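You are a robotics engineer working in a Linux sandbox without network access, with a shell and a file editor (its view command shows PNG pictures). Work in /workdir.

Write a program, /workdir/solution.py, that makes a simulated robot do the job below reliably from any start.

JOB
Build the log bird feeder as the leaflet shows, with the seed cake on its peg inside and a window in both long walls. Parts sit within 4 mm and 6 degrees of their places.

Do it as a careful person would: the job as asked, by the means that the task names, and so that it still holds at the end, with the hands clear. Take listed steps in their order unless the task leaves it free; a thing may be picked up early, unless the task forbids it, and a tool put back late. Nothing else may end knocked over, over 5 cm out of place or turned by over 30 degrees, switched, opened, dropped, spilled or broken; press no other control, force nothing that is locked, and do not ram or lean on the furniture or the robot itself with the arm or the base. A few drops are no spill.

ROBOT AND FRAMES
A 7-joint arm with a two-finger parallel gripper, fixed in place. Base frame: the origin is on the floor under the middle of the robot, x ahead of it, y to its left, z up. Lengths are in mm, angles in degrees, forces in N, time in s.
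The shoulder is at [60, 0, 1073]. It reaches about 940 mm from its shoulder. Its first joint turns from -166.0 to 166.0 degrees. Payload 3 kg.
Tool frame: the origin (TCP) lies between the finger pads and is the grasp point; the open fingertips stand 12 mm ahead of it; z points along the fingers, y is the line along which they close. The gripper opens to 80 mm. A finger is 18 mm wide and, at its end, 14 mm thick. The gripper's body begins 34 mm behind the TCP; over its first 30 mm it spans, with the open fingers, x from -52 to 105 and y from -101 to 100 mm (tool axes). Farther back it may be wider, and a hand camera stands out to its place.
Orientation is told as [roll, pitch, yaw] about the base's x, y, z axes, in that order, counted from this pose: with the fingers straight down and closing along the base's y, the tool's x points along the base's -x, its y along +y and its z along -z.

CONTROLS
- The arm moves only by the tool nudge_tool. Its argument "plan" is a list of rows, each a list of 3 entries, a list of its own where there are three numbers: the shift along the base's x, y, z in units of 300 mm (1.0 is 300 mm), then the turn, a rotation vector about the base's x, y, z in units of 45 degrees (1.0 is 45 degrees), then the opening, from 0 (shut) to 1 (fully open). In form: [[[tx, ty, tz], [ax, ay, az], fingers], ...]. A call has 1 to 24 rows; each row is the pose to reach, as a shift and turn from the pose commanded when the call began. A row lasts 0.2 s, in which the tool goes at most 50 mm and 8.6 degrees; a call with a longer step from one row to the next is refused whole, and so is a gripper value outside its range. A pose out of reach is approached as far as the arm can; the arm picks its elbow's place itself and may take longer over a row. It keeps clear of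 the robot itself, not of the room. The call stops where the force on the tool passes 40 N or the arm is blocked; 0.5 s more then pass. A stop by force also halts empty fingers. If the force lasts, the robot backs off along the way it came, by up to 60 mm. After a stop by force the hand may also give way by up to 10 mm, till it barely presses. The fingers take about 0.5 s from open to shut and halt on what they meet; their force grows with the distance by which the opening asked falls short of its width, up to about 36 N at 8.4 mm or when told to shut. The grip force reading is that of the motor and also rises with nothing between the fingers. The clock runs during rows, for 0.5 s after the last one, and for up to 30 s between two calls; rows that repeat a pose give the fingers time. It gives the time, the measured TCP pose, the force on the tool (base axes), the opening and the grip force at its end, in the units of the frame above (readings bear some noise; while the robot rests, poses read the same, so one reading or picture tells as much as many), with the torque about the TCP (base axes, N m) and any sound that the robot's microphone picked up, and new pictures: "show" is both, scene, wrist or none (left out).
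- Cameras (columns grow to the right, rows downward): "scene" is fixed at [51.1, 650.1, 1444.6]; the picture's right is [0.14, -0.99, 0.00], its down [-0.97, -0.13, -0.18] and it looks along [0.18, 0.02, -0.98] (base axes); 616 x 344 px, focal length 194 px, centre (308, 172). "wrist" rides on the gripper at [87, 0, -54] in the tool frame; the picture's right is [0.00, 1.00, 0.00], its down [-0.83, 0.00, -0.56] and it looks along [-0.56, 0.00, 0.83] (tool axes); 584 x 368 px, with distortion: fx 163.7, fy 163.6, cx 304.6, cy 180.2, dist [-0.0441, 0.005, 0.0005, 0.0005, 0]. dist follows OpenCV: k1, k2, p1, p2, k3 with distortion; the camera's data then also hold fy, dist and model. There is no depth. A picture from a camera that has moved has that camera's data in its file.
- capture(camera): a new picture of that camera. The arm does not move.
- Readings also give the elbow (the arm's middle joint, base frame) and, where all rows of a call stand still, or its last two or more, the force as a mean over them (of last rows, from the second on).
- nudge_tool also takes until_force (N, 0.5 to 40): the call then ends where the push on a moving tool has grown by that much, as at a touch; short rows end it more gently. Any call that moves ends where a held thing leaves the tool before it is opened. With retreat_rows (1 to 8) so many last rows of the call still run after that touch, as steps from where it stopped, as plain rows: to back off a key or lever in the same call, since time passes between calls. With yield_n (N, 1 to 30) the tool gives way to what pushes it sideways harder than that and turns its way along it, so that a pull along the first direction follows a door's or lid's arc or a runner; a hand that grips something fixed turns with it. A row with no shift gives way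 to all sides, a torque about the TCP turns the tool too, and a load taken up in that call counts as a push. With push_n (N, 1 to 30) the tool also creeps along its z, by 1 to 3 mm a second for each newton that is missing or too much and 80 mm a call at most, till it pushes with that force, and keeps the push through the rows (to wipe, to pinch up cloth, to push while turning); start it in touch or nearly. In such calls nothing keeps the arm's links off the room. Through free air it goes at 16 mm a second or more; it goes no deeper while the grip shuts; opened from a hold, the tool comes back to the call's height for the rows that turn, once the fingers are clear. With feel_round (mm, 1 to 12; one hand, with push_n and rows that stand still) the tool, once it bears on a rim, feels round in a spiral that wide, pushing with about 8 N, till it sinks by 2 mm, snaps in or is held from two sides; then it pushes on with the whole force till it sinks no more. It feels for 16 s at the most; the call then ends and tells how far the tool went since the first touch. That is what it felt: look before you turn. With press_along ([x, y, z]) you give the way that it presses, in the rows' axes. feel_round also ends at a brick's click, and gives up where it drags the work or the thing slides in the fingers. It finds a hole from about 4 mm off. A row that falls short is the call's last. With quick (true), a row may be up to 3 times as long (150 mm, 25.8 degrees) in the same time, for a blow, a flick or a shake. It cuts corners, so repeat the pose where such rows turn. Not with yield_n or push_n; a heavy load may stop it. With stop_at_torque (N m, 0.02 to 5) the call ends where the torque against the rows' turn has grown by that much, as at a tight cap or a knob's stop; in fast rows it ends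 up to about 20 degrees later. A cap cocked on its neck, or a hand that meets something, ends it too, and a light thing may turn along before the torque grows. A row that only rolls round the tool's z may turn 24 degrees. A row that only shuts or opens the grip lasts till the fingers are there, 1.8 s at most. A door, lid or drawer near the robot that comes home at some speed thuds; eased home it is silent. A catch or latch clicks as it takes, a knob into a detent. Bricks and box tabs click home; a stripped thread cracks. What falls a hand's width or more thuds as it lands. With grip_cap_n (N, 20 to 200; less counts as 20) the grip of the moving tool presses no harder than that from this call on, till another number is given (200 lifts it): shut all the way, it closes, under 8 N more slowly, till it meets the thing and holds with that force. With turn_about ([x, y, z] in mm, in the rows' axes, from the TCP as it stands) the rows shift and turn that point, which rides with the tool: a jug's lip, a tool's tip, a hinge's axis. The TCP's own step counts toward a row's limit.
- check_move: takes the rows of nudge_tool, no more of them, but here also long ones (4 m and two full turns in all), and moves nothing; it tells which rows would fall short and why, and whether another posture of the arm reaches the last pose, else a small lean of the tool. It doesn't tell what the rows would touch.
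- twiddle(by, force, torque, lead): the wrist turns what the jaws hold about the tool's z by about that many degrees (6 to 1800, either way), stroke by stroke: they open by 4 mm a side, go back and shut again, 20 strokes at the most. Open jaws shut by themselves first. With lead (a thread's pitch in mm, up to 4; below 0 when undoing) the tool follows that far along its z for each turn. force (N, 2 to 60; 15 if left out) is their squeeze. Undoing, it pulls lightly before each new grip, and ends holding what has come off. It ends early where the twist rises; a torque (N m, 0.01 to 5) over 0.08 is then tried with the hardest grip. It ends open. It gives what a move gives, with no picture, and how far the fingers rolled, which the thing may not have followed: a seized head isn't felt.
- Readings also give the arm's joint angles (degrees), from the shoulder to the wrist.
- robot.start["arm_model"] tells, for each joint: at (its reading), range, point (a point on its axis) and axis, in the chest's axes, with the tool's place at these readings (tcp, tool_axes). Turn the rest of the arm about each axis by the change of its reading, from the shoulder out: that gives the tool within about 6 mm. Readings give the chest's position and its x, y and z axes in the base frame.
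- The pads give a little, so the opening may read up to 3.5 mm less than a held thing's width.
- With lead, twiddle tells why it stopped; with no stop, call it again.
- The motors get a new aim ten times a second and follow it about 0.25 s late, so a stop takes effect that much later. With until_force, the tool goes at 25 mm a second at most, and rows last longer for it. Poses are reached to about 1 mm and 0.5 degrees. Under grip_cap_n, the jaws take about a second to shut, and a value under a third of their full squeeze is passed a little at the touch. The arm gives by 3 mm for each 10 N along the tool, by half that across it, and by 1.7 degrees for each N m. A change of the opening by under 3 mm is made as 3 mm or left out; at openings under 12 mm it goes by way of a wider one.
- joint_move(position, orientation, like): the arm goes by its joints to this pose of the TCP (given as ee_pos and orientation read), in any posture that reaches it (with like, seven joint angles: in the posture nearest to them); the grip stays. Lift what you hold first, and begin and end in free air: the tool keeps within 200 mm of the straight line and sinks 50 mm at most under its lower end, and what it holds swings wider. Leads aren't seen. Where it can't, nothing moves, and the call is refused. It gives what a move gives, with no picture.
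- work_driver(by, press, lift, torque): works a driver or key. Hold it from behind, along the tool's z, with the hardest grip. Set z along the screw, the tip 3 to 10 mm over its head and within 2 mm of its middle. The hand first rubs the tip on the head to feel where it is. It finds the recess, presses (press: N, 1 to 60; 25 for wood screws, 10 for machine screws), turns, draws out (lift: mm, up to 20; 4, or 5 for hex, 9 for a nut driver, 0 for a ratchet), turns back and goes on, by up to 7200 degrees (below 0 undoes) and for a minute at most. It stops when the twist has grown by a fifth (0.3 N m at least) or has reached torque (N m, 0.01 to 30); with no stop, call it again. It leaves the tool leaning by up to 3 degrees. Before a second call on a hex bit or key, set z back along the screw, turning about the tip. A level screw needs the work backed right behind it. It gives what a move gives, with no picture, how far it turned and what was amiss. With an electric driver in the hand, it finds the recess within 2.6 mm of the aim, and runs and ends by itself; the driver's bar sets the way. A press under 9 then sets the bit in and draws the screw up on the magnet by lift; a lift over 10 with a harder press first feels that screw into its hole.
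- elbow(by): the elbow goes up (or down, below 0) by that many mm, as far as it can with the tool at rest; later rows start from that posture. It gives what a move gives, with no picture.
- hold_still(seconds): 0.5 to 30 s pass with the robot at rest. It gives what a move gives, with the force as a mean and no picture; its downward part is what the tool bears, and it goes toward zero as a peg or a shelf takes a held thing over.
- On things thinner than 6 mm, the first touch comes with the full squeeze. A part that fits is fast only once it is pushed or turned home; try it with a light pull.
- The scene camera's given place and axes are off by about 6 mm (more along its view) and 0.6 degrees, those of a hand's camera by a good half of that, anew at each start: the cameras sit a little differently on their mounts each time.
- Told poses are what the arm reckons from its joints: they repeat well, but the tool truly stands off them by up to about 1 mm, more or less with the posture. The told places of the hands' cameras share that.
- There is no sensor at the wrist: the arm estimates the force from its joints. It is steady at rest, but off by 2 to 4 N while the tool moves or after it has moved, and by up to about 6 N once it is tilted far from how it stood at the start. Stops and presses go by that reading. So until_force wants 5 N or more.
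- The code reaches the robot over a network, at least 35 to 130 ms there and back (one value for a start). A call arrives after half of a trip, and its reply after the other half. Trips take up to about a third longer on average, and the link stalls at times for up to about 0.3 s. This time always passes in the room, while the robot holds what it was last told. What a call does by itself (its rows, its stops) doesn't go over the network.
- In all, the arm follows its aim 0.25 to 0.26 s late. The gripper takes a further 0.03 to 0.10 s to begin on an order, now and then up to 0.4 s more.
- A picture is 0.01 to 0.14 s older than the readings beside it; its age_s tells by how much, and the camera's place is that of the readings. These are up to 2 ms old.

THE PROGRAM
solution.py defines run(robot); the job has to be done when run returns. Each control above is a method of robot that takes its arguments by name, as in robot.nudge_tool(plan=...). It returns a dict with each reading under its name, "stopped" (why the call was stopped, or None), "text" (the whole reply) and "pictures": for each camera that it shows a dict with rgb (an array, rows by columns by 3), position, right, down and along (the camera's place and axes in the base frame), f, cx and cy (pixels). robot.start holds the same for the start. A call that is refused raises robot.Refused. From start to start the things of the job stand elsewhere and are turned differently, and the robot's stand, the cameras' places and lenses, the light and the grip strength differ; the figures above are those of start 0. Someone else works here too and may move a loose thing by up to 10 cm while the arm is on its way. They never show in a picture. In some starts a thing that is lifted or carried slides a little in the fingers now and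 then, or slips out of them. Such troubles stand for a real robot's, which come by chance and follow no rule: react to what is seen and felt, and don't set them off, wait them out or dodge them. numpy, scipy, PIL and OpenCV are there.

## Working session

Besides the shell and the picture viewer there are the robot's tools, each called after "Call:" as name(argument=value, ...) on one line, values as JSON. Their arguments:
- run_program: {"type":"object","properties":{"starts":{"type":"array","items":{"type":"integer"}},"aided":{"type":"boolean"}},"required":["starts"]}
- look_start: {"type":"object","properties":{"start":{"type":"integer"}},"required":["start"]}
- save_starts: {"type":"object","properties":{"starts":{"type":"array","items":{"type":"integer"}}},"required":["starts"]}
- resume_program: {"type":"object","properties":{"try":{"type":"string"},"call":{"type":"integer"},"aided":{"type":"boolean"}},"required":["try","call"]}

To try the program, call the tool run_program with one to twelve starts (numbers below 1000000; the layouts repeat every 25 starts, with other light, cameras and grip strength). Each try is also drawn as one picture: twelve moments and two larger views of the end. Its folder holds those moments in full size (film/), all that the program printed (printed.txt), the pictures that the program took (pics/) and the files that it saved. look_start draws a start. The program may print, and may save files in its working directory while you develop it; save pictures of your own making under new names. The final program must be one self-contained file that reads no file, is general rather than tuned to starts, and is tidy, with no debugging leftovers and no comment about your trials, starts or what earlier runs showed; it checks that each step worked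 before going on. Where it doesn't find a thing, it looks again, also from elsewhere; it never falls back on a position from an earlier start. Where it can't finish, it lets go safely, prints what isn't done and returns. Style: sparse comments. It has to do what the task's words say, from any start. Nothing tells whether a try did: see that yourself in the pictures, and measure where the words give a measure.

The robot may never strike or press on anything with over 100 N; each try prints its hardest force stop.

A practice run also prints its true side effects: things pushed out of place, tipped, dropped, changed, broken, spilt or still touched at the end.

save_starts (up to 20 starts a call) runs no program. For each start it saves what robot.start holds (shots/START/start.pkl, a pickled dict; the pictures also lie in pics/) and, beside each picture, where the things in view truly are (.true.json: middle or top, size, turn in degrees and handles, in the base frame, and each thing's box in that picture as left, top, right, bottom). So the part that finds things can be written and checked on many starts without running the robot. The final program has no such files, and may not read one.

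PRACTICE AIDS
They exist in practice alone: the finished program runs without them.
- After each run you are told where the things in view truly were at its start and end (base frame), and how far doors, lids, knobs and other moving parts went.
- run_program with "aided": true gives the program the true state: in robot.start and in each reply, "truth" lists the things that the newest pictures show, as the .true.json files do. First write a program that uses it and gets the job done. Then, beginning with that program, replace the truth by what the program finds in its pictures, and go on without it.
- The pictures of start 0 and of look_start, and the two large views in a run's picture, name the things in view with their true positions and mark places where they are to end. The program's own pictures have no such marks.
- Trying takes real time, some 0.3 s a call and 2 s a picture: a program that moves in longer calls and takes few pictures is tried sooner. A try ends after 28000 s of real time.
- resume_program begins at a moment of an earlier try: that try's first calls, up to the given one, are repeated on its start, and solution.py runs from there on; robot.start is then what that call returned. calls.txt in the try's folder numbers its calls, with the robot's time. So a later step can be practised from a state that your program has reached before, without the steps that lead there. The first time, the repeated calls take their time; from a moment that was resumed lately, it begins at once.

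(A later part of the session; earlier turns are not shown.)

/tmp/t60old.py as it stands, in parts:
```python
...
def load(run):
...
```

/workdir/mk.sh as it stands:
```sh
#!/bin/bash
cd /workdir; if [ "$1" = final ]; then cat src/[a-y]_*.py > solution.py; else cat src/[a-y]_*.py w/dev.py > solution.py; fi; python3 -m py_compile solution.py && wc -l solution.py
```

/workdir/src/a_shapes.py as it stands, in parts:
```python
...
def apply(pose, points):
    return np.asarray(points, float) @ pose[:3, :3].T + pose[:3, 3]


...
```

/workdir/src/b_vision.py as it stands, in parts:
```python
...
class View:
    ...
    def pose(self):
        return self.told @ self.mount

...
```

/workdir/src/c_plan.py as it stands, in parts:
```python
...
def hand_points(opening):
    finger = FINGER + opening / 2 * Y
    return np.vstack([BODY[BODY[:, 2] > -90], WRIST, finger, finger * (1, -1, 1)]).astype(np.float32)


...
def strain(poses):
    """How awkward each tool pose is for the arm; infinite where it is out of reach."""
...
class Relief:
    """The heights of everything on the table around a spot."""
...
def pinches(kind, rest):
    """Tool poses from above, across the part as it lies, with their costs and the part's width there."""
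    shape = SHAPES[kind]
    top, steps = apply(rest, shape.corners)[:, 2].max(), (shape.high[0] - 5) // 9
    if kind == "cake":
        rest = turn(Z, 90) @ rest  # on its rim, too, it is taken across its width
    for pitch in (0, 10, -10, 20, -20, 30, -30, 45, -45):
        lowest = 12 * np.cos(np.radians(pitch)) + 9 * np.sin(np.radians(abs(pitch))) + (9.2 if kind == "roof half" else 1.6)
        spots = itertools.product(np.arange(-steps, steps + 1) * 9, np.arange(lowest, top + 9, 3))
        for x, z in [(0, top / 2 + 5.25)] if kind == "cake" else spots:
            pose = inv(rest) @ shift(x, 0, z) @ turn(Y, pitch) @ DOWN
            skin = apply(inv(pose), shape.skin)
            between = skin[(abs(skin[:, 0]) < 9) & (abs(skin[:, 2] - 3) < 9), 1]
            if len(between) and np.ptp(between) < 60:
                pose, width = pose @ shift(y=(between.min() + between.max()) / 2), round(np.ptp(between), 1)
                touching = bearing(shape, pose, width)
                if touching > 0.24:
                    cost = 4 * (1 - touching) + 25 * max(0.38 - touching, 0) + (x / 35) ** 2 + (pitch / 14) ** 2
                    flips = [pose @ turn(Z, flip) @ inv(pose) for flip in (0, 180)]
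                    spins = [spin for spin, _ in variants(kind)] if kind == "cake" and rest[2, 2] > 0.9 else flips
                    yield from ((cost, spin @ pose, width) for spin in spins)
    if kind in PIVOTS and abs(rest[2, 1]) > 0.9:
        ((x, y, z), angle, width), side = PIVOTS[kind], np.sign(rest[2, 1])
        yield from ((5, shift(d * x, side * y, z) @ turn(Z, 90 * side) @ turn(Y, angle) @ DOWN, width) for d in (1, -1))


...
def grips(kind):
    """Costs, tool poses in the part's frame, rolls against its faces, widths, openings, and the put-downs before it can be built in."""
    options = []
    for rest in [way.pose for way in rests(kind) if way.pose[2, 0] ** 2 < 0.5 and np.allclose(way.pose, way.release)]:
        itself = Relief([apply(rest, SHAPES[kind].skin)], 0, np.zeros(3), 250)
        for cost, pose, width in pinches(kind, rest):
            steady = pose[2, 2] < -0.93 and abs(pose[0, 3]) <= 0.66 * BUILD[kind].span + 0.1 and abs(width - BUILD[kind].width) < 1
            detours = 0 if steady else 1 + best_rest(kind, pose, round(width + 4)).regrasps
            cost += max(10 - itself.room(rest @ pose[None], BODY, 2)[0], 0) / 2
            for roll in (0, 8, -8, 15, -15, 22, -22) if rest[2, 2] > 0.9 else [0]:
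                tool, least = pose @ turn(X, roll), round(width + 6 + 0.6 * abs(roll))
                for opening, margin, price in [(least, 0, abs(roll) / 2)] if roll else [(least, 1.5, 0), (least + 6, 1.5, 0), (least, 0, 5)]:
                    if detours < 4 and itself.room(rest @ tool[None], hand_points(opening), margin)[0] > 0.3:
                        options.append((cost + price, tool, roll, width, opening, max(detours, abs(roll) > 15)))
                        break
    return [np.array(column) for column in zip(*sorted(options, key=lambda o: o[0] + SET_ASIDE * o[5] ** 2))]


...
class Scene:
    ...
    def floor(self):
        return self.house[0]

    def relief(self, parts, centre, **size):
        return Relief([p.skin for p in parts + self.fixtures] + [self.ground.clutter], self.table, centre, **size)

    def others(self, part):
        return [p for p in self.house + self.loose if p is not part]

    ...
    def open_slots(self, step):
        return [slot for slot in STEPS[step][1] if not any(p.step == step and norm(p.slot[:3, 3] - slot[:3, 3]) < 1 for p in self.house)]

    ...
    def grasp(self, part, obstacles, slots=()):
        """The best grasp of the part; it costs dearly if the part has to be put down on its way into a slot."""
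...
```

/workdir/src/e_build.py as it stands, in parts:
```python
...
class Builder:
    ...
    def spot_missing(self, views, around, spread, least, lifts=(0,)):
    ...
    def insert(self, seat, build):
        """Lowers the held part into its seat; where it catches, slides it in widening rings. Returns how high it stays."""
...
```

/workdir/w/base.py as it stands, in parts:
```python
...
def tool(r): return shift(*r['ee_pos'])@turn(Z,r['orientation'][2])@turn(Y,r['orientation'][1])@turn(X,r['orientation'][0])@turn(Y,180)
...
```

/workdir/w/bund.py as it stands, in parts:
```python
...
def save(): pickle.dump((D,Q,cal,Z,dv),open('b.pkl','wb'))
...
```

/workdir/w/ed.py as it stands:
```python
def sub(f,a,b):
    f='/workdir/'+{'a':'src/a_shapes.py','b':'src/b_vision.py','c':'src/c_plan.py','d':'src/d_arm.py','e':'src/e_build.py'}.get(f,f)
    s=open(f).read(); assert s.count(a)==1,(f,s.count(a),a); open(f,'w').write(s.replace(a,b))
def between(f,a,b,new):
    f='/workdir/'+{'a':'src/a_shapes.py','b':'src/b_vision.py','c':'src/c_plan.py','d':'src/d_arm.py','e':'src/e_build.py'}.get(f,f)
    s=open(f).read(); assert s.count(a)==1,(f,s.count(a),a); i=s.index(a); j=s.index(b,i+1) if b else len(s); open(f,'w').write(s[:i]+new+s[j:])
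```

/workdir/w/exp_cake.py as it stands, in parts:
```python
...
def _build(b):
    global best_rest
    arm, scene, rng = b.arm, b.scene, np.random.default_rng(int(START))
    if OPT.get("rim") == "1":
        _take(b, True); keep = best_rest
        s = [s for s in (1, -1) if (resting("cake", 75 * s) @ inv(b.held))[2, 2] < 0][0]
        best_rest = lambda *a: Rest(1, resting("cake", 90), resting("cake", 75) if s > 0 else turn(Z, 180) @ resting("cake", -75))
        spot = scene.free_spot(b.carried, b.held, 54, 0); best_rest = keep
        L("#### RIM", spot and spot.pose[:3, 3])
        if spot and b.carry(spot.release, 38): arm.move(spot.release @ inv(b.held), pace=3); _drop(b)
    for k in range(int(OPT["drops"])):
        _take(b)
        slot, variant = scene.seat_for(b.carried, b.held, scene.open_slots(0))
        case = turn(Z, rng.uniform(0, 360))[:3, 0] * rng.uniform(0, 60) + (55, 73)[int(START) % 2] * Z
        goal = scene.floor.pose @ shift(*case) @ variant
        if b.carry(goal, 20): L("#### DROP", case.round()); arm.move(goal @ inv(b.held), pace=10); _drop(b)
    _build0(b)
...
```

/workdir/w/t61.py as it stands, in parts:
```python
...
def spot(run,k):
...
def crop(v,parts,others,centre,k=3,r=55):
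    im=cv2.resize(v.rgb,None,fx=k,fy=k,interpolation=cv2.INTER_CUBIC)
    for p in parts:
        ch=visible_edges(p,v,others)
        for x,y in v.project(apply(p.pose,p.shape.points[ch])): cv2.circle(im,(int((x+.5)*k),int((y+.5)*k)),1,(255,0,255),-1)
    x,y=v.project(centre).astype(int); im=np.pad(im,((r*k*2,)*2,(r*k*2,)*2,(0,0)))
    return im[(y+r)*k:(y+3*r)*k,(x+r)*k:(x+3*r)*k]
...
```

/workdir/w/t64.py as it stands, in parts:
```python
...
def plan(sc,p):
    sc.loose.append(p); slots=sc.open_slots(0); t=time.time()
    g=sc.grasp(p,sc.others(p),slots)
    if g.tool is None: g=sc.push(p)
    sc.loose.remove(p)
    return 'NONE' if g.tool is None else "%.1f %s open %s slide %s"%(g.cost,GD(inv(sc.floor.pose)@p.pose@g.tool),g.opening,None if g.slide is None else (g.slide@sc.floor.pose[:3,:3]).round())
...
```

```bash
cd /workdir; cat > w/t66.py <<'E'
from t64 import *
rows=[]
def last(s):
    run=f'065_start{s}'; k=max(int(f.split('_')[-1][:-4]) for f in glob.glob(f'/workdir/runs/{run}/spot_*.pkl'))
    st,V=spot(run,k); sc,mat=st['scene'],st['mat']
    B=Builder.__new__(Builder); B.stood=[]; B.scene,B.mat=sc,mat
    r=B.spot_missing(V,*st['args']); p=r[0] if r else [q for q in sc.loose if q.kind=='cake'][0]
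    if p in sc.loose: sc.loose.remove(p)
    return sc,V,p
if __name__=='__main__':
  for s in (576,578,581,584,585,586):
    sc,V,p=last(s)
    print(s,apply(inv(sc.floor.pose),p.middle),(inv(sc.floor.pose)@p.pose)[:3,2],p.pose[2,:3],round(p.score,2),plan(sc,p))
    rows.append(np.hstack([crop(v,[p],[],p.middle,3,45) for v in (V*4)[:4]]))
    costs, poses, rolls, widths, openings, detours = grips('cake'); T=p.pose@poses
    around,itself=sc.relief(sc.others(p),p.middle),Relief([p.skin],sc.table,p.middle,200)
    ok=np.isfinite(strain(T)); own=np.array([itself.room(t[None],hand_points(o),0)[0] for t,o in zip(T,openings)])
    room=np.array([around.room(t[None],hand_points(o),1.5)[0] for t,o in zip(T,openings)])
    print('   n',len(T),'reach',ok.sum(),'own',(ok&(own>0)).sum(),'free',(ok&(room>1.4)).sum(),'both',(ok&(own>0)&(room>1.4)).sum(), 'best room',room[ok&(own>0)].max(initial=-99),'best own',own[ok&(room>1.4)].max(initial=-99))
  Image.fromarray(np.vstack(rows)).save('/tmp/a.png')
E
cd w; python3 t66.py; for s in 578 584; do tail -14 ../runs/065_start$s/log.txt | cut -c1-200; done; head -22 ../runs/065_start585/log.txt | cut -c1-200
```

```text
576 [-41.8   12.42  38.81] [ 0.48  0.88 -0.01] [ 0.    1.   -0.01] 0.73 NONE
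   n 184 reach 19 own 16 free 0 both 0 best room 0.13378906 best own -99.0
578 [-19.76   2.16  38.68] [-0.58 -0.07  0.81] [0.   0.58 0.81] 0.67 24.4 at [-23.   2.  43.] dir [ 0.1   0.01 -0.99] close [-0.12  0.99  0.  ] open 72 slide None
   n 184 reach 143 own 18 free 2 both 2 best room 2.0892334 best own 25.321594
581 [-26.64 -10.11  35.09] [-0.44 -0.16  0.88] [0.   0.47 0.88] 0.65 NONE
   n 184 reach 136 own 27 free 2 both 0 best room 1.357727 best own -18.868225
584 [33.41 -8.45 25.93] [-0.02 -0.02  1.  ] [0.   0.03 1.  ] 0.68 NONE
   n 184 reach 145 own 144 free 0 both 0 best room 0.90423584 best own -99.0
585 [ -5.32 151.67  19.78] [0.25 0.97 0.01] [0.   1.   0.01] 0.78 NONE
   n 184 reach 13 own 13 free 0 both 0 best room -2.0232544 best own -99.0
586 [-28.27  -2.97  36.77] [-0.41 -0.05  0.91] [-0.    0.41  0.91] 0.56 NONE
   n 184 reach 137 own 36 free 2 both 0 best room 0.9191284 best own -21.225952
 122  172  284 pick cake [573. 388. 752.] c3.2 at [ 0.  0. 17.] dir [-0.17 -0.04 -0.98] close [-0.26  0.97  0.  ] open 72
 124  175  288   there True cake 0.58 [-0.22 -0.11 -0.   -0.    0.   -0.  ]
 124  175  288   there True gable 0.38 [-2.98 -0.74  0.    0.    0.   -0.04]
 132  186  301   held 0.44 [ 0.19 -0.05 -0.14  0.02  0.42  0.07] w 47.3
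 132  186  301 #### DROP [-11.  13.  55.]
 136  190  306   SEARCH [('cake', 1)] [500.85 109.24 806.79]
 138  192  308    spotted 1 (260, 0.55, (0,)) []
 144  200  321    spotted 4 (260, 0.4, (0, 25, 60, 95)) [('cake', array([512., 102., 779.]), 0.67, array([0.  , 0.58, 0.81]), True)]
 144  200  321   SEARCHED [('cake', array([512., 102., 779.]), 0.67, array([0.  , 0.58, 0.81]), True)] missing []
 144  200  321 #### LANDED [(array([-20.,   2.,  39.]), 36)]
 144  200  322 pick cake [512. 102. 779.] c24.4 at [ 0.  0. 17.] dir [ 0.   -0.5  -0.87] close [-1. -0.  0.] open 72
 146  207  329   there True cake 0.64 [-1.63 -0.55 -2.16 -3.52  3.    0.13]
 146  207  329   PICK FAILED 71.9
 147  216  341 END pics 41
  File "<string>", line 46, in g
  File "solution.py", line 1972, in build
    self.work_on(min(self.unfinished()))
    ~~~~~~~~~~~~^^^^^^^^^^^^^^^^^^^^^^^^
  File "solution.py", line 2032, in g
    r = f(s, *a, **k)
  File "solution.py", line 1949, in work_on
    grasp, self.wanted = self.choose(step, slots)
                         ~~~~~~~~~~~^^^^^^^^^^^^^
  File "solution.py", line 1936, in choose
    raise Stuck(f"the hand can't get at a {kind}")
sol.Stuck: the hand can't get at a cake

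 191  319  449 END pics 56
   3    4    3   straighten [33.0, -16.5, 7.6, 137.4, 2.6, 59.0, -2.1] [39.8, -16.2, 1.1, 137.3, 0.5, 59.0, -0.2]
   4    4   25 pick cake [542. 149. 752.] c3.2 at [ 0.  0. 17.] dir [-0.15  0.09 -0.98] close [0.5  0.87 0.  ] open 72
   6   18   38   there True cake 0.59 [ 0.24 -0.45 -0.   -0.    0.   -0.  ]
  11   24   47 STOP stopped in row 3: the held thing left the tool; the commanded pose is now the measured one [541.8, 148.3, 757.9] [-1.8, 2.0, 1.8] 47.3
  13   28   53   BACK OFF [-0.56  0.02 -1.13  0.09  0.1   0.06] 71.8
  14   29   54   SEARCH [] [542.26 148.58 752.31]
  16   31   58    spotted 1 (260, 0.55, (0,)) []
  16   31   58   SEARCHED [] missing []
  16   31   58   PICK FAILED 79.9
  16   31   59 pick cake [542. 149. 752.] c3.2 at [ 0.  0. 17.] dir [-0.17  0.04 -0.98] close [0.26 0.97 0.  ] open 72
  18   33   63   there True cake 0.57 [ 0.3   0.52 -0.    0.    0.    0.  ]
  26   45   87   held 0.49 [ 0.04  0.29 -1.33  0.42  0.6   0.12] w 47.5
  26   45   87 #### DROP [-12.  58.  73.]
  30   50   95   SEARCH [('cake', 1)] [484.06 431.62 825.45]
  32   51  100    spotted 1 (260, 0.55, (0,)) [('cake', array([521., 518., 760.]), 0.78, array([0.  , 1.  , 0.01]), True)]
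  32   51  100   SEARCHED [('cake', array([521., 518., 760.]), 0.78, array([0.  , 1.  , 0.01]), True)] missing []
  32   51  100 #### LANDED [(array([ -5., 152.,  20.]), 89)]
  33   60  130 END pics 6
```

View /tmp/a.png

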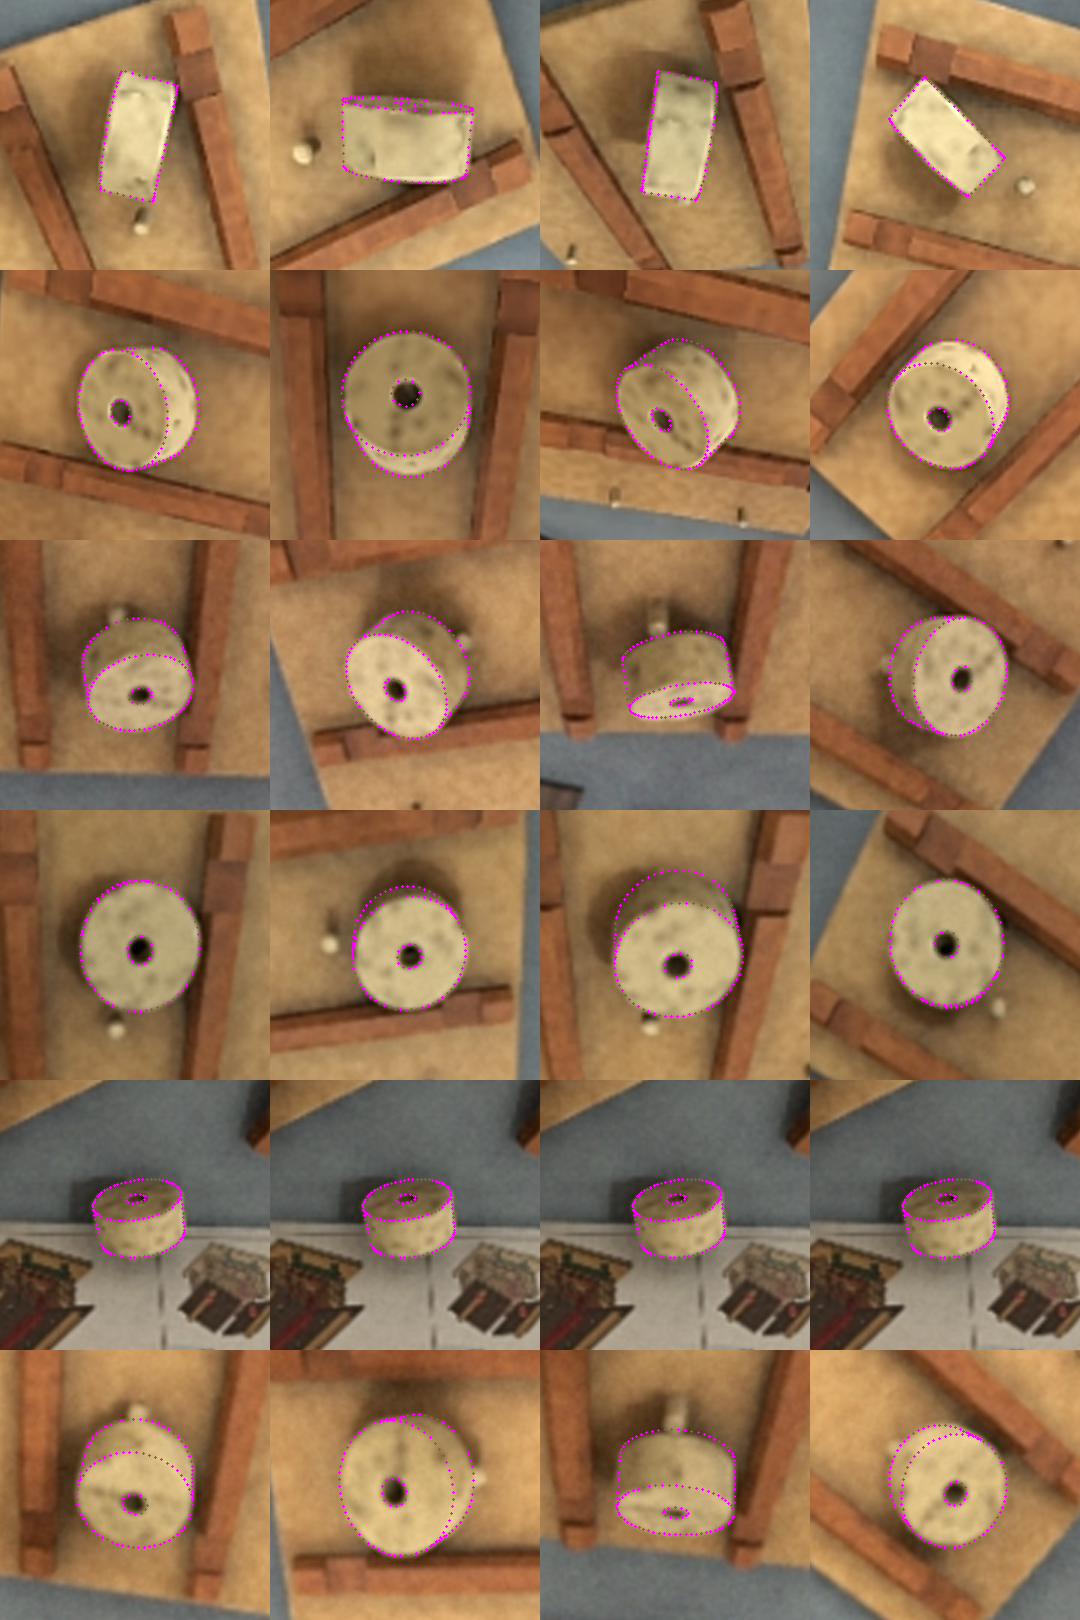

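```bash
cd /workdir; python3 - <<'E'
import sys; sys.path.insert(0,'w')
from ed import *
sub('c','''        for x, z in [(0, top / 2 + 5.25)] if kind == "cake" else spots:
''','''        for x, z in [(0, top / 2 + rise) for rise in (5.25, 8.25, 11.25, 14.25)] if kind == "cake" else spots:
''')
sub('c','''                    cost = 4 * (1 - touching) + 25 * max(0.38 - touching, 0) + (x / 35) ** 2 + (pitch / 14) ** 2
''','''                    cost = 4 * (1 - touching) + 25 * max(0.38 - touching, 0) + (x / 35) ** 2 + (pitch / 14) ** 2
                    cost += 2 * (z - top / 2 - 5.25) * (kind == "cake")
''')
E
cd w; time python3 t66.py; python3 - <<'E'
from t61 import *
import time
t=time.time(); c,p,r,w,o,d=grips('cake'); print(time.time()-t,len(c))
from collections import Counter
print(Counter((round(float(x),1),int(y),int(dd),float(ww)) for x,y,dd,ww in zip(c,np.round(p[:,2,3]),d,w)))
E
```

```text
576 [-41.8   12.42  38.81] [ 0.48  0.88 -0.01] [ 0.    1.   -0.01] 0.73 31.1 at [-42.  12.  47.] dir [-0.24 -0.44 -0.86] close [-0.88  0.48 -0.  ] open 56 slide None
   n 2026 reach 95 own 58 free 27 both 27 best room 7.753723 best own 28.447876
578 [-19.76   2.16  38.68] [-0.58 -0.07  0.81] [0.   0.58 0.81] 0.67 11.4 at [-25.   2.  45.] dir [ 0.27  0.03 -0.96] close [-0.12  0.99  0.  ] open 72 slide None
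   n 2026 reach 1512 own 538 free 403 both 357 best room 11.236206 best own 35.51593
581 [-26.64 -10.11  35.09] [-0.44 -0.16  0.88] [0.   0.47 0.88] 0.65 8.7 at [-30. -11.  42.] dir [ 0.56  0.25 -0.79] close [ 0.54 -0.83  0.12] open 72 slide None
   n 2026 reach 1556 own 682 free 394 both 328 best room 12.986328 best own 33.477356
584 [33.41 -8.45 25.93] [-0.02 -0.02  1.  ] [0.   0.03 1.  ] 0.68 11.7 at [33. -9. 34.] dir [-0.06  0.18 -0.98] close [0.91 0.42 0.02] open 56 slide None
   n 2026 reach 1693 own 1690 free 165 both 165 best room 9.866699 best own 27.057068
585 [ -5.32 151.67  19.78] [0.25 0.97 0.01] [0.   1.   0.01] 0.78 75.7 at [ -5. 152.  31.] dir [ 0.05  0.18 -0.98] close [-0.97  0.25 -0.  ] open 56 slide None
   n 2026 reach 49 own 49 free 5 both 5 best room 6.673218 best own 20.550964
586 [-28.27  -2.97  36.77] [-0.41 -0.05  0.91] [-0.    0.41  0.91] 0.56 11.4 at [-32.  -3.  44.] dir [ 0.07  0.01 -1.  ] close [ 0.12 -0.99 -0.  ] open 72 slide None
   n 2026 reach 1538 own 778 free 683 both 502 best room 17.739258 best own 35.912598
0.6180727481842041 2026
Counter({(11.7, 20, 0, 49.6): 96, (18.3, 23, 0, 49.6): 96, (19.8, 23, 0, 49.6): 96, (24.7, 26, 0, 49.6): 96, (26.3, 26, 0, 49.6): 96, (28.2, 26, 0, 49.6): 96, (29.8, 26, 0, 49.6): 96, (1.2, 17, 0, 49.6): 48, (2.9, 17, 0, 49.6): 48, (7.7, 20, 0, 49.6): 48, (9.4, 20, 0, 49.6): 48, (11.8, 20, 0, 49.6): 48, (14.3, 23, 0, 49.6): 48, (15.8, 23, 0, 49.6): 48, (18.2, 23, 0, 49.6): 48, (20.7, 26, 0, 49.6): 48, (22.3, 26, 0, 49.6): 48, (25.8, 26, 0, 49.6): 48, (29.3, 26, 0, 49.6): 48, (21.8, 20, 1, 49.6): 48, (22.5, 23, 1, 49.6): 48, (28.1, 23, 1, 49.6): 48, (29.0, 26, 1, 49.6): 48, (31.8, 26, 1, 49.6): 48, (32.5, 26, 1, 49.6): 48, (35.4, 26, 1, 49.6): 48, (38.9, 26, 1, 49.6): 48, (1.3, 17, 0, 49.6): 24, (7.8, 20,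 0, 49.6): 24, (14.2, 23, 0, 49.6): 24, (5.4, 17, 1, 49.6): 24, (21.8, 26, 0, 49.6): 24, (11.2, 17, 1, 49.6): 24, (11.8, 20, 1, 49.6): 24, (17.8, 20, 1, 49.6): 24, (18.5, 23, 1, 49.6): 24, (22.8, 23, 1, 49.6): 24, (24.1, 23, 1, 49.6): 24, (25.0, 26, 1, 49.6): 24, (27.8, 26, 1, 49.6): 24, (31.4, 26, 1, 49.6): 24, (1.4, 12, 1, 49.6): 3, (8.1, 12, 1, 49.6): 3, (14.7, 12, 1, 49.6): 3, (24.0, 12, 1, 49.6): 3, (2.8, 12, 1, 49.6): 2, (9.6, 12, 1, 49.6): 2, (12.1, 12, 1, 49.6): 2, (16.3, 12, 1, 49.6): 2, (18.9, 12, 1, 49.6): 2, (26.3, 12, 1, 49.6): 2, (2.8, 12, 2, 49.6): 2, (9.6, 12, 2, 49.6): 2, (12.1, 12, 2, 49.6): 2, (16.3, 12, 2, 49.6): 2, (18.9, 12, 2, 49.6): 2, (26.3, 12, 2, 49.6): 2, (0.7, 12, 1, 49.6): 1, (5.5, 12, 1, 49.6): 1, (6.2, 12, 1, 49.6): 1, (7.3, 12, 1, 49.6): 1, (11.7, 12, 1, 49.6): 1, (14.0, 12, 1, 49.6): 1, (18.1, 12, 1, 49.6): 1, (21.8, 12, 1, 49.6): 1, (24.7, 12, 1, 49.6): 1, (0.7, 12, 2, 49.6): 1, (1.4, 12, 2, 49.6): 1, (5.5, 12, 2, 49.6): 1, (6.2, 12, 2, 49.6): 1, (7.3, 12, 2, 49.6): 1, (8.1, 12, 2, 49.6): 1, (11.7, 12, 2, 49.6): 1, (14.0, 12, 2, 49.6): 1, (14.7, 12, 2, 49.6): 1, (18.1, 12, 2, 49.6): 1, (21.8, 12, 2, 49.6): 1, (24.0, 12, 2, 49.6): 1, (24.7, 12, 2, 49.6): 1})
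real	0m17.886s
user	0m17.848s
sys	0m0.209s
```

```bash
cd /workdir; python3 - <<'E'
import sys; sys.path.insert(0,'w')
from ed import *
sub('c','''if rest[2, 2] > 0.9 else [0]:''','''if rest[2, 2] > 0.9 and kind != "cake" else [0]:''')
E
cd w; python3 t66.py | grep -v '   n'; python3 - <<'E'
from t61 import *
from collections import Counter
C=Counter()
for f in sorted(glob.glob('/workdir/runs/0[56][0456]_start*/cp_0.pkl')):
    sc=pickle.load(open(f,'rb'))['scene']; p=[q for q in sc.loose if q.kind=='cake']
    if not p: continue
    g=sc.grasp(p[0],sc.others(p[0]),sc.open_slots(0)); C[None if g.tool is None else (round(g.cost),round(g.tool[2,3]))]+=1
print(C)
E
```

```text
576 [-41.8   12.42  38.81] [ 0.48  0.88 -0.01] [ 0.    1.   -0.01] 0.73 31.1 at [-42.  12.  47.] dir [-0.24 -0.44 -0.86] close [-0.88  0.48 -0.  ] open 56 slide None
578 [-19.76   2.16  38.68] [-0.58 -0.07  0.81] [0.   0.58 0.81] 0.67 11.4 at [-25.   2.  45.] dir [ 0.27  0.03 -0.96] close [-0.12  0.99  0.  ] open 72 slide None
581 [-26.64 -10.11  35.09] [-0.44 -0.16  0.88] [0.   0.47 0.88] 0.65 8.7 at [-30. -11.  42.] dir [ 0.56  0.25 -0.79] close [ 0.54 -0.83  0.12] open 72 slide None
584 [33.41 -8.45 25.93] [-0.02 -0.02  1.  ] [0.   0.03 1.  ] 0.68 11.7 at [33. -9. 34.] dir [-0.06  0.18 -0.98] close [0.91 0.42 0.02] open 56 slide None
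585 [ -5.32 151.67  19.78] [0.25 0.97 0.01] [0.   1.   0.01] 0.78 75.7 at [ -5. 152.  31.] dir [ 0.05  0.18 -0.98] close [-0.97  0.25 -0.  ] open 56 slide None
586 [-28.27  -2.97  36.77] [-0.41 -0.05  0.91] [-0.    0.41  0.91] 0.56 11.4 at [-32.  -3.  44.] dir [ 0.07  0.01 -1.  ] close [ 0.12 -0.99 -0.  ] open 72 slide None
Counter({(3, 17): 63, (6, 17): 1, (2, 17): 1, (8, 17): 1, (12, 20): 1})
```

```bash
cd /workdir; cat src/d_arm.py | sed -n 1,111p; python3 - <<'E'
import pickle,glob
for f in sorted(glob.glob('/workdir/runs/065_*/replies.pkl')):
    s,R=pickle.load(open(f,'rb')); out=[]
    for i,(n,k,o) in enumerate(R):
        if n=='nudge_tool' and 44<k['plan'][-1][2]*80<48.5 and not any(abs(x)>1e-4 for r in k['plan'] for x in r[0]+r[1]):
            out.append('%s%.1f/%.1f'%('!' if o['stopped'] else '',o['width'],o['finger_force']))
    print(f[-15:-12],' '.join(out))
E
```

```text
# ---------------------------------------------------------------- the arm

OVERVIEW = SHOULDER[2] - 8


def polar(pose):
    roll, pitch, _ = Rotation.from_matrix((pose @ DOWN)[:3, :3]).as_euler("xyz", degrees=True)
    offset = pose[:3, 3] - SHOULDER
    return np.array([norm(offset[:2]), heading(offset), pose[2, 3], twist(pose), pitch, roll])


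def from_polar(radius, azimuth, height, yaw=0, pitch=0, roll=0):
    return (shift(*SHOULDER[:2], height) @ turn(Z, azimuth) @ shift(radius)
            @ turn(Z, yaw) @ turn(Y, pitch) @ turn(X, roll) @ DOWN)


def arc(start, goal, pull=0):
    """Poses a row apart on a way round the shoulder, pulled towards it in the middle; a tilted hand is set upright to swing round."""
    a, b = polar(start), polar(goal)
    swung = abs(b[3] - a[3]) > 40 and max(norm(a[4:]), norm(b[4:])) > 25

    def pose(t):
        radius, azimuth, height, yaw, pitch, roll = a + (b - a) * t
        if swung:
            yaw = np.interp(t, (0.15, 0.85), (a[3], b[3]))
            pitch, roll = a[4:] * max(1 - 4 * t, 0) + b[4:] * max(4 * t - 3, 0)
        return from_polar(max(radius - pull * np.sin(np.pi * t), min(a[0], b[0], 360)), azimuth, height, yaw, pitch, roll)

    def poses(count):
        return np.array([pose(t) for t in np.linspace(0, 1, count + 1)])

    return poses(int(10.5 * max(rows_between(*pair) for pair in itertools.pairwise(poses(10)))) + 1)


def rows_between(start, goal, pace=45):
    step, rotvec = gap(start, goal)
    return max(norm(step) / pace, norm(rotvec) / 8)


def upright_posture(pose):
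    """Roughly the joint angles that reach the pose with the elbow on top."""
    radius, azimuth, height, yaw = polar(pose)[:4]
    wrist = np.array([radius - 88, height + 207 - SHOULDER[2]])
    lean, bend = 75.4 - heading(wrist) - corner(UPPER_ARM, norm(wrist), FOREARM), 206.8 - corner(UPPER_ARM, FOREARM, norm(wrist))
    return [float(a) for a in (azimuth, lean, 0, bend, 0, 180 - lean - bend, -yaw)]


class Arm:
    """Keeps track of the commanded pose; poses are those that the hand camera's place implies."""

    def __init__(self, robot):
        self.robot, self.mount, self.offset, self.opening = robot, np.eye(4), np.zeros(3), 80.0
        self.read(robot.start)
        self.aim = self.pose.copy()

    def read(self, reply):
        roll, pitch, yaw = reply["orientation"]
        self.pose = shift(*self.offset + reply["ee_pos"]) @ turn(Z, yaw) @ turn(Y, pitch) @ turn(X, roll) @ DOWN
        self.width, self.squeeze = reply["width"], reply["finger_force"]
        self.stopped, self.joints = reply["stopped"], reply["joint angles"]

    def run(self, poses, **options):
        """One call through these poses; False if it was stopped or fell short."""
        plan = [[(step / 300).tolist(), (rotvec / 45).tolist(), self.opening / 80]
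                for step, rotvec in (gap(self.aim, pose) for pose in poses)]
        self.read(self.robot.nudge_tool(plan=plan, **options))
        line, swing = gap(self.aim, poses[-1])
        miss, tilt = gap(poses[-1], self.pose)
        arrived = not self.stopped and norm(miss) < 5 and norm(tilt) < 3
        if self.stopped and "until_force" in options and norm(line) > 0.5:
            share = np.clip(1 + miss @ line / (line @ line), 0, 1)
            self.aim = moved(self.aim, share * line, share * swing)
        else:
            self.aim = poses[-1] if arrived else self.pose.copy()
        return arrived

    def move(self, *goals, pace=45.0, **options):
        poses = []
        for start, goal in zip((self.aim,) + goals, goals):
            step, rotvec = gap(start, goal)
            count = int(rows_between(start, goal, pace)) + 1
            poses += [moved(start, step * k / count, rotvec * k / count) for k in range(1, count + 1)]
        return all(self.run(poses[k:k + 24], **options) for k in range(0, len(poses), 24))

    def rise(self, height, **options):
        return self.move(moved(self.aim, height * Z), **options)

    def straighten(self):
        """Brings the elbow back on top, high over the table; a wrist that has flipped over is first bent outward."""
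        radius, azimuth, _, yaw = polar(self.aim)[:4]
        flipped = abs(self.joints[4]) > 100 and self.joints[5] < 0
        self.move(moved(self.aim, (OVERVIEW - self.aim[2, 3]) * Z, -50 * flipped * turn(Z, azimuth)[:3, 1]))
        goal = from_polar(np.clip(radius, 400, 750), azimuth, OVERVIEW, np.clip(yaw, -90, 180))
        angles = Rotation.from_matrix((goal @ DOWN)[:3, :3]).as_euler("xyz", degrees=True)
        with contextlib.suppress(self.robot.Refused):
            self.read(self.robot.joint_move(position=(goal[:3, 3] - self.offset).tolist(), orientation=angles.tolist(),
                                            like=upright_posture(goal)))
            self.aim = goal if rows_between(goal, self.pose, 5) < 1 and not self.stopped else self.pose.copy()

    def grip(self, opening):
        self.opening = min(opening, 80.0)
        if not self.run([self.aim] * 3):
            self.run([self.aim] * 2)

    def look(self):
        view = View(self.robot.capture(camera="wrist")["pictures"]["wrist"], self.pose, self.width, self.mount)
        change = view.tool[:3, 3] - self.pose[:3, 3]
        self.offset, self.aim, self.pose = self.offset + change, moved(self.aim, change), view.tool
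        return view
575 !46.6/0.9 46.6/1.6 !47.2/1.5 47.2/1.9 47.5/0.3 47.9/2.6 !47.2/1.6 47.5/2.5 47.2/1.1 45.6/1.2 !46.8/1.4 46.8/1.6 47.0/1.1 !46.6/1.5 46.6/1.5 !47.0/0.5 47.0/0.6
576 47.4/0.8 !47.0/0.4 47.0/1.9 !45.8/1.9 45.8/1.3 !47.0/1.0 47.4/1.7 47.0/0.7
577 !46.6/2.0 46.4/1.0 !46.6/0.8 46.6/1.3 !46.7/1.6 46.7/1.9 !46.9/1.5 46.9/1.3 !46.2/1.4 46.2/1.8 !46.4/1.7 46.4/1.3 !46.7/1.9 46.7/0.9 !46.9/0.8 46.9/1.2 !47.2/1.1 47.2/0.6 !46.6/1.6 46.6/1.6 !46.7/1.7 46.7/1.1
578 47.3/0.8 !47.3/0.9 47.3/0.8 47.0/0.8 !47.0/0.9 47.0/1.6 47.3/1.5 47.6/1.4 47.3/1.3
579 47.5/1.3 47.9/1.7 !46.6/1.4 46.6/1.0 47.2/0.8 48.1/3.1 47.5/0.3 47.2/0.9 47.2/1.4 !46.8/0.8 46.8/1.2 !46.8/1.6 46.8/1.8
580 47.2/0.9 !46.4/2.1 47.3/0.6 !47.0/1.0 47.0/1.1 47.2/0.8 47.5/0.4 47.5/1.3 !47.0/2.8 47.0/0.7 47.5/1.0 48.2/3.2 47.3/0.7 47.3/0.9 47.3/1.1 47.5/1.0
581 47.4/1.3
582 !46.6/0.9 46.6/1.7 47.4/1.5 !46.6/0.0 46.9/1.2 !46.6/1.5 46.6/1.4 !46.9/1.1 46.9/0.8 47.3/0.9 47.3/0.2 46.1/1.4 47.4/0.5 !46.6/0.2 46.9/0.7 47.3/1.4
583 47.5/1.5 47.3/1.2 45.6/2.2 !47.2/1.1 47.2/0.6 45.5/2.8 47.2/0.5 45.4/3.1 47.2/1.1 45.5/1.3 !46.9/1.3 46.9/0.6 47.2/0.4
584 47.3/1.1 47.3/1.1 !47.0/0.9 47.0/1.2 47.3/0.5 45.8/1.5 !47.0/1.5 47.0/1.0 47.3/1.3 47.8/2.4 47.3/1.2
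585 !47.3/0.1 47.2/6.2 47.5/1.4
586 47.4/0.9 !46.4/1.3 46.4/1.5 !46.6/0.7 46.6/1.1 !47.0/1.9 47.0/1.6 !47.0/0.9 47.0/1.6 47.4/1.3 !46.1/1.5 46.1/1.2
```

```bash
cd /workdir; sed -i 's/default_rng(int(START))/default_rng(int(START) + int(OPT.get("seed", 0)))/' w/exp_cake.py; echo "skip=060 until=0 exp=exp_cake.py rim=0 drops=6" > dev.txt; ./mk.sh
```

```text
2073 solution.py
```

Call:
run_program(starts=[576,578,581,584,585,586,577,582])

```text
start 576: the program ran to its end; ended at 380 s after 263 calls; force stops 0; side effects: none; picture: runs/066_start576/film.png
truly, at the start (base frame, mm): 
truly, at the end (base frame, mm): 
solution.py:2032: UserWarning: Gimbal lock detected. Setting third angle to zero since it is not possible to uniquely determine all angles.
  c = before(s, *a, **k) if before else None
The bird feeder is built.
real 612 s, 71 pictures

start 578: the program ran to its end; ended at 570 s after 396 calls; force stops 0; side effects: none; picture: runs/066_start578/film.png
truly, at the start (base frame, mm): feeder floor middle [530.0, 122.0, 758.0], turned 90.0 degrees; seed cake middle [664.0, -88.0, 752.0], turned -11.0 degrees; short log middle [215.0, 404.0, 752.0], turned 51.0 degrees; short log middle [215.0, 333.0, 752.0], turned 48.0 degrees; window log middle [381.0, 658.0, 752.0], turned 68.0 degrees; window log middle [413.0, 543.0, 752.0], turned 62.0 degrees; short log middle [129.0, 424.0, 752.0], turned 30.0 degrees; short log middle [282.0, 268.0, 752.0], turned 18.0 degrees; window log middle [404.0, 429.0, 752.0], turned 51.0 degrees; window log middle [434.0, 397.0, 752.0], turned 45.0 degrees; short log middle [345.0, 215.0, 752.0], turned 48.0 degrees; short log middle [378.0, 195.0, 752.0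], turned 45.0 degrees; gable middle [471.0, 384.0, 764.0], turned 43.0 degrees; roof half middle [748.0, 32.0, 750.0], turned -34.0 degrees; gable middle [671.0, 277.0, 764.0], turned -42.0 degrees; roof half middle [945.0, -9.0, 750.0], turned -50.0 degrees
truly, at the end (base frame, mm): feeder floor middle [530.0, 122.0, 758.0], turned 90.0 degrees; seed cake middle [515.0, 123.0, 768.0], turned 45.0 degrees; short log middle [215.0, 404.0, 752.0], turned 51.0 degrees; short log middle [215.0, 333.0, 752.0], turned 48.0 degrees; window log middle [381.0, 658.0, 752.0], turned 68.0 degrees; window log middle [413.0, 543.0, 752.0], turned 62.0 degrees; short log middle [129.0, 424.0, 752.0], turned 30.0 degrees; short log middle [282.0, 268.0, 752.0], turned 18.0 degrees; window log middle [404.0, 429.0, 752.0], turned 51.0 degrees; window log middle [434.0, 397.0, 752.0], turned 45.0 degrees; short log middle [345.0, 215.0, 752.0], turned 48.0 degrees; short log middle [378.0, 195.0, 752.0], turned 45.0 degrees; gable middle [471.0, 384.0, 764.0], turned 43.0 degrees; roof half middle [748.0, 32.0, 750.0], turned -34.0 degrees; gable middle [671.0, 277.0, 764.0], turned -42.0 degrees; roof half middle [945.0, -9.0, 750.0], turned -50.0 degrees
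solution.py:2032: UserWarning: Gimbal lock detected. Setting third angle to zero since it is not possible to uniquely determine all angles.
  c = before(s, *a, **k) if before else None
The bird feeder is built.
real 842 s, 121 pictures

start 581: the program ran to its end; ended at 547 s after 337 calls; force stops 0; side effects: none; picture: runs/066_start581/film.png
truly, at the start (base frame, mm): 
truly, at the end (base frame, mm): 
solution.py:2032: UserWarning: Gimbal lock detected. Setting third angle to zero since it is not possible to uniquely determine all angles.
  c = before(s, *a, **k) if before else None
The bird feeder is built.
real 819 s, 102 pictures

start 584: the program ran to its end; ended at 395 s after 257 calls; force stops 0; side effects: none; picture: runs/066_start584/film.png
truly, at the start (base frame, mm): 
truly, at the end (base frame, mm): 
solution.py:2032: UserWarning: Gimbal lock detected. Setting third angle to zero since it is not possible to uniquely determine all angles.
  c = before(s, *a, **k) if before else None
The bird feeder is built.
real 591 s, 74 pictures

start 585: the program ran to its end; ended at 352 s after 245 calls; force stops 0; side effects: none; picture: runs/066_start585/film.png
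truly, at the start (base frame, mm): 
truly, at the end (base frame, mm): 
The bird feeder is built.
real 551 s, 66 pictures

start 586: the program ran to its end; ended at 471 s after 308 calls; force stops 1, the hardest at 40 N; side effects: none; picture: runs/066_start586/film.png
truly, at the start (base frame, mm): 
truly, at the end (base frame, mm): 
solution.py:2032: UserWarning: Gimbal lock detected. Setting third angle to zero since it is not possible to uniquely determine all angles.
  c = before(s, *a, **k) if before else None
The bird feeder is built.
real 743 s, 83 pictures

start 577: the program ran to its end; ended at 310 s after 154 calls; force stops 0; side effects: none; picture: runs/066_start577/film.png
truly, at the start (base frame, mm): 
truly, at the end (base frame, mm): 
Stopped: cake lost. Not built in: 1 x cake.
real 474 s, 55 pictures

start 582: the program ran to its end; ended at 389 s after 265 calls; force stops 0; side effects: none; picture: runs/066_start582/film.png
truly, at the start (base frame, mm): 
truly, at the end (base frame, mm): 
The bird feeder is built.
real 611 s, 73 pictures
```

```bash
cd /workdir; for d in runs/066_*; do echo == $d; grep -E '####|FAILED|DRAG|END' $d/log.txt | sed 's/array//g' | cut -c16-120 | tr '\n' ';' | sed 's/####//g; s/  */ /g'; echo; done; grep -B8 -A8 "STOP.*force" runs/066_start586/log.txt | cut -c1-220; awk '/DROP/{buf=""} {buf=buf"\n"$0} END{print buf}' runs/066_start577/log.txt | head -16 | cut -c1-200
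```

```text
== runs/066_start576
 DROP [ 19. -48. 55.]; LANDED [(([ 19., -60., 35.]), 24)]; DROP [ 3. -1. 55.]; LANDED [(([ 7., -12., 40.]), 46)]; DROP [-42. 32. 55.]; LANDED [(([-40., 8., 39.]), 89)]; DROP [-8. 25. 55.]; LANDED [(([-9., 25., 42.]), 10)]; DROP [-6. 16. 55.]; LANDED [(([ 0., 16., 38.]), 39)]; DROP [-48. -11. 55.]; LANDED [(([-46., 11., 26.]), 3)];END pics 71;
== runs/066_start577
 DROP [-1. -1. 73.]; LANDED [(([41., 15., 32.]), 14)]; PICK FAILED 80.0; DROP [-1. -1. 73.]; LANDED [];END pics 55;
== runs/066_start578
 DROP [-8. 10. 55.]; LANDED [(([-6., 16., 39.]), 36)]; DROP [ 3. 39. 55.]; LANDED [(([ 4., 30., 35.]), 24)]; PICK FAILED 80.0; DROP [10. 3. 55.]; LANDED [(([24., 12., 40.]), 90)]; PICK FAILED 80.0; DROP [-11. 13. 55.]; LANDED [(([-40., 13., 39.]), 89)]; PICK FAILED 71.9; PICK FAILED 71.9; PICK FAILED 71.9; PICK FAILED 71.9; PICK FAILED 71.9; PICK FAILED 71.9; PICK FAILED 71.9; PICK FAILED 71.9; DROP [-2. -6. 55.]; LANDED [(([ 12., -16., 37.]), 35)]; DROP [-15. -24. 55.]; LANDED [(([-26., -14., 32.]), 12)]; PICK FAILED 71.9; PICK FAILED 71.9;END pics 121;
== runs/066_start581
 DROP [-2. -1. 73.]; LANDED []; PICK FAILED 71.6; DROP [-42. -1. 73.]; LANDED [(([-42., -2., 26.]), 2)]; DROP [-16. -12. 73.]; LANDED [(([-28., 14., 39.]), 89)]; DROP [-35. -4. 73.]; LANDED [(([-43., 10., 27.]), 3)]; TRAVEL FAILED [517.36 24.21 795.32 110.45 -10.07 -0.08] [497.58 32.06 829.41 110.44 -10. 0.6 ] [; DROP [-30. -10. 73.]; LANDED [(([-29., -11., 27.]), 5)]; DROP [-35. 47. 73.]; LANDED [(([-34., 99., 16.]), 28)]; PICK FAILED 72.1; PICK FAILED 72.1; PICK FAILED 72.1; PICK FAILED 72.1;END pics 102;
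== runs/066_start582
 DROP [ 1. 10. 55.]; LANDED [(([ 2., 7., 42.]), 42)]; DROP [-4. 6. 55.]; LANDED [(([-20., -12., 37.]), 30)]; DROP [ 14. -39. 55.]; LANDED [(([ 14., -27., 34.]), 20)]; DROP [ 45. -21. 55.]; LANDED [(([42., 6., 26.]), 2)]; DROP [ 0. -5. 55.]; LANDED [(([ 6., -16., 40.]), 37)]; DROP [-23. 45. 55.]; LANDED [(([-27., 25., 34.]), 19)];END pics 73;
== runs/066_start584
 DROP [ 31. -11. 55.]; LANDED [(([28., 7., 26.]), 3)]; DROP [-10. -20. 55.]; LANDED [(([-12., -22., 42.]), 13)]; DROP [-44. -8. 55.]; LANDED [(([-45., -7., 26.]), 2)]; DROP [-25. -53. 55.]; LANDED [(([-13., -77., 39.]), 89)]; DROP [ 9. 4. 55.]; LANDED [(([ 7., -1., 39.]), 41)]; PICK FAILED 80.0; DROP [11. 40. 55.]; LANDED [(([ 10., 103., 12.]), 0)];END pics 74;
== runs/066_start585
 DROP [-12. 58. 73.]; LANDED [(([-29., 138., 12.]), 0)]; DROP [-53. -1. 73.]; LANDED [(([-54., -0., 26.]), 2)]; DROP [-26. 32. 73.]; LANDED [(([-27., 23., 33.]), 15)]; DROP [ 1. 1. 73.]; LANDED [(([ 3., 7., 40.]), 44)]; PICK FAILED 72.0; DROP [-11. -18. 73.]; LANDED [(([-65., -7., 26.]), 4)]; DROP [19. -7. 73.]; LANDED [(([67., 0., 26.]), 1)];END pics 66;
== runs/066_start586
 DROP [ 1. 32. 55.]; LANDED [(([66., 6., 26.]), 4)]; PICK FAILED 80.0; DROP [40. 1. 55.]; LANDED [(([40., 0., 27.]), 4)]; TRAVEL FAILED [530.43 11.33 798.78 48.71 20.05 0.06] [589. 38.87 832.79 48.33 21.6 0.2 ] [; PICK FAILED 72.3; DROP [35. 45. 55.]; LANDED [(([35., 46., 39.]), 2)]; DROP [-24. -20. 55.]; LANDED [(([-23., -18., 33.]), 14)]; DROP [31. 7. 55.]; LANDED [(([32., 8., 26.]), 4)]; PICK FAILED 56.0; DROP [-8. 1. 55.]; LANDED [(([-40., 2., 39.]), 90)];END pics 83;
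 145  211  320   SEARCHED [('cake', array([549., 334., 779.]), 0.71, array([0.  , 0.03, 1.  ]), True)] missing []
 145  211  320 #### LANDED [(array([35., 46., 39.]), 2)]
 145  211  321 pick cake [549. 334. 779.] c2.2 at [ 0.  0. 17.] dir [-0.17  0.04 -0.98] close [0.26 0.97 0.  ] open 64
 148  220  329   there True cake 0.69 [ 1.44 -0.53 -1.98 -0.08  0.68  0.01]
 153  227  338 STOP stopped in row 3: the held thing left the tool; the commanded pose is now the measured one [546.0, 333.3, 782.9] [0.2, 0.3, 0.3] 46.4
 156  229  343   SET ASIDE
 157  229  344   held 0.54 [-0. -0.  0.  0. -0. -0.] w 46.4
 159  232  351   held 0.47 [-0. -0.  0.  0. -0. -0.] w 46.4
 161  238  360 STOP stopped in row 1: the force on the tool passed its limit at 40 N (the readings are from after the stop); the commanded pose is now the measured one [626.7, 115.1, 754.1] [0.5, 0.0, -0.2] 53.4
 164  240  365   there True cake 0.57 [-0.61  1.23 -0.    0.   -0.   -0.  ]
 164  240  365 pick cake [629. 116. 752.] c3.2 at [ 0.  0. 17.] dir [-0.    0.17 -0.98] close [1. 0. 0.] open 72
 166  242  368   there True cake 0.56 [ 0.01 -0.07 -0.    0.   -0.    0.  ]
 171  249  378 STOP stopped in row 3: the held thing left the tool; the commanded pose is now the measured one [629.0, 114.6, 757.4] [0.9, 0.3, 0.2] 46.2
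 175  254  393   held 0.26 [ 0.26  0.33 -0.9   1.23 -0.33 -0.06] w 46.2
 175  254  393   SLID cake 0.26 [ 0.26  0.33 -0.9   1.23 -0.33 -0.06]
 175  254  393 #### DROP [-24. -20.  55.]
 179  258  401   SEARCH [('cake', 1)] [560.12 421.9  806.84]

  81  141  204 #### DROP [-1. -1. 73.]
  85  146  210   SEARCH [('cake', 1)] [401.55 430.04 824.9 ]
  87  150  215    spotted 1 (260, 0.55, (0,)) []
  93  158  228    spotted 4 (260, 0.4, (0, 25, 60, 95)) []
 107  175  266    spotted 7 (2000, 0.15, (0, 25)) [('cake', array([-181.,  856.,  770.]), 0.41, array([-0.  ,  0.65,  0.76]), True), ('cake', array([-115.,  789.,  772.]), np.float64(0.29), array([0. 
 109  191  281    spotted 1 (260, 0.55, (0,)) []
 113  199  301    spotted 3 (260, 0.4, (0, 25, 60, 95)) []
 115  210  312    spotted 1 (260, 0.55, (0,)) []
 119  218  332    spotted 3 (260, 0.4, (0, 25, 60, 95)) []
 119  218  332   SEARCHED [] missing [('cake', 1)]
 119  218  332 #### LANDED []
 119  218  332   SEARCH [('cake', 1)] [387.31 428.98 757.64]
 121  232  345    spotted 1 (260, 0.55, (0,)) []
 127  241  359    spotted 4 (260, 0.4, (0, 25, 60, 95)) []
 141  257  399    spotted 7 (2000, 0.15, (0, 25)) [('cake', array([-249.,  926.,  761.]), 0.31, array([-0.  ,  0.33,  0.94]), True), ('cake', array([-147.,  822.,  769.]), np.float64(0.3), array([0.  
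```

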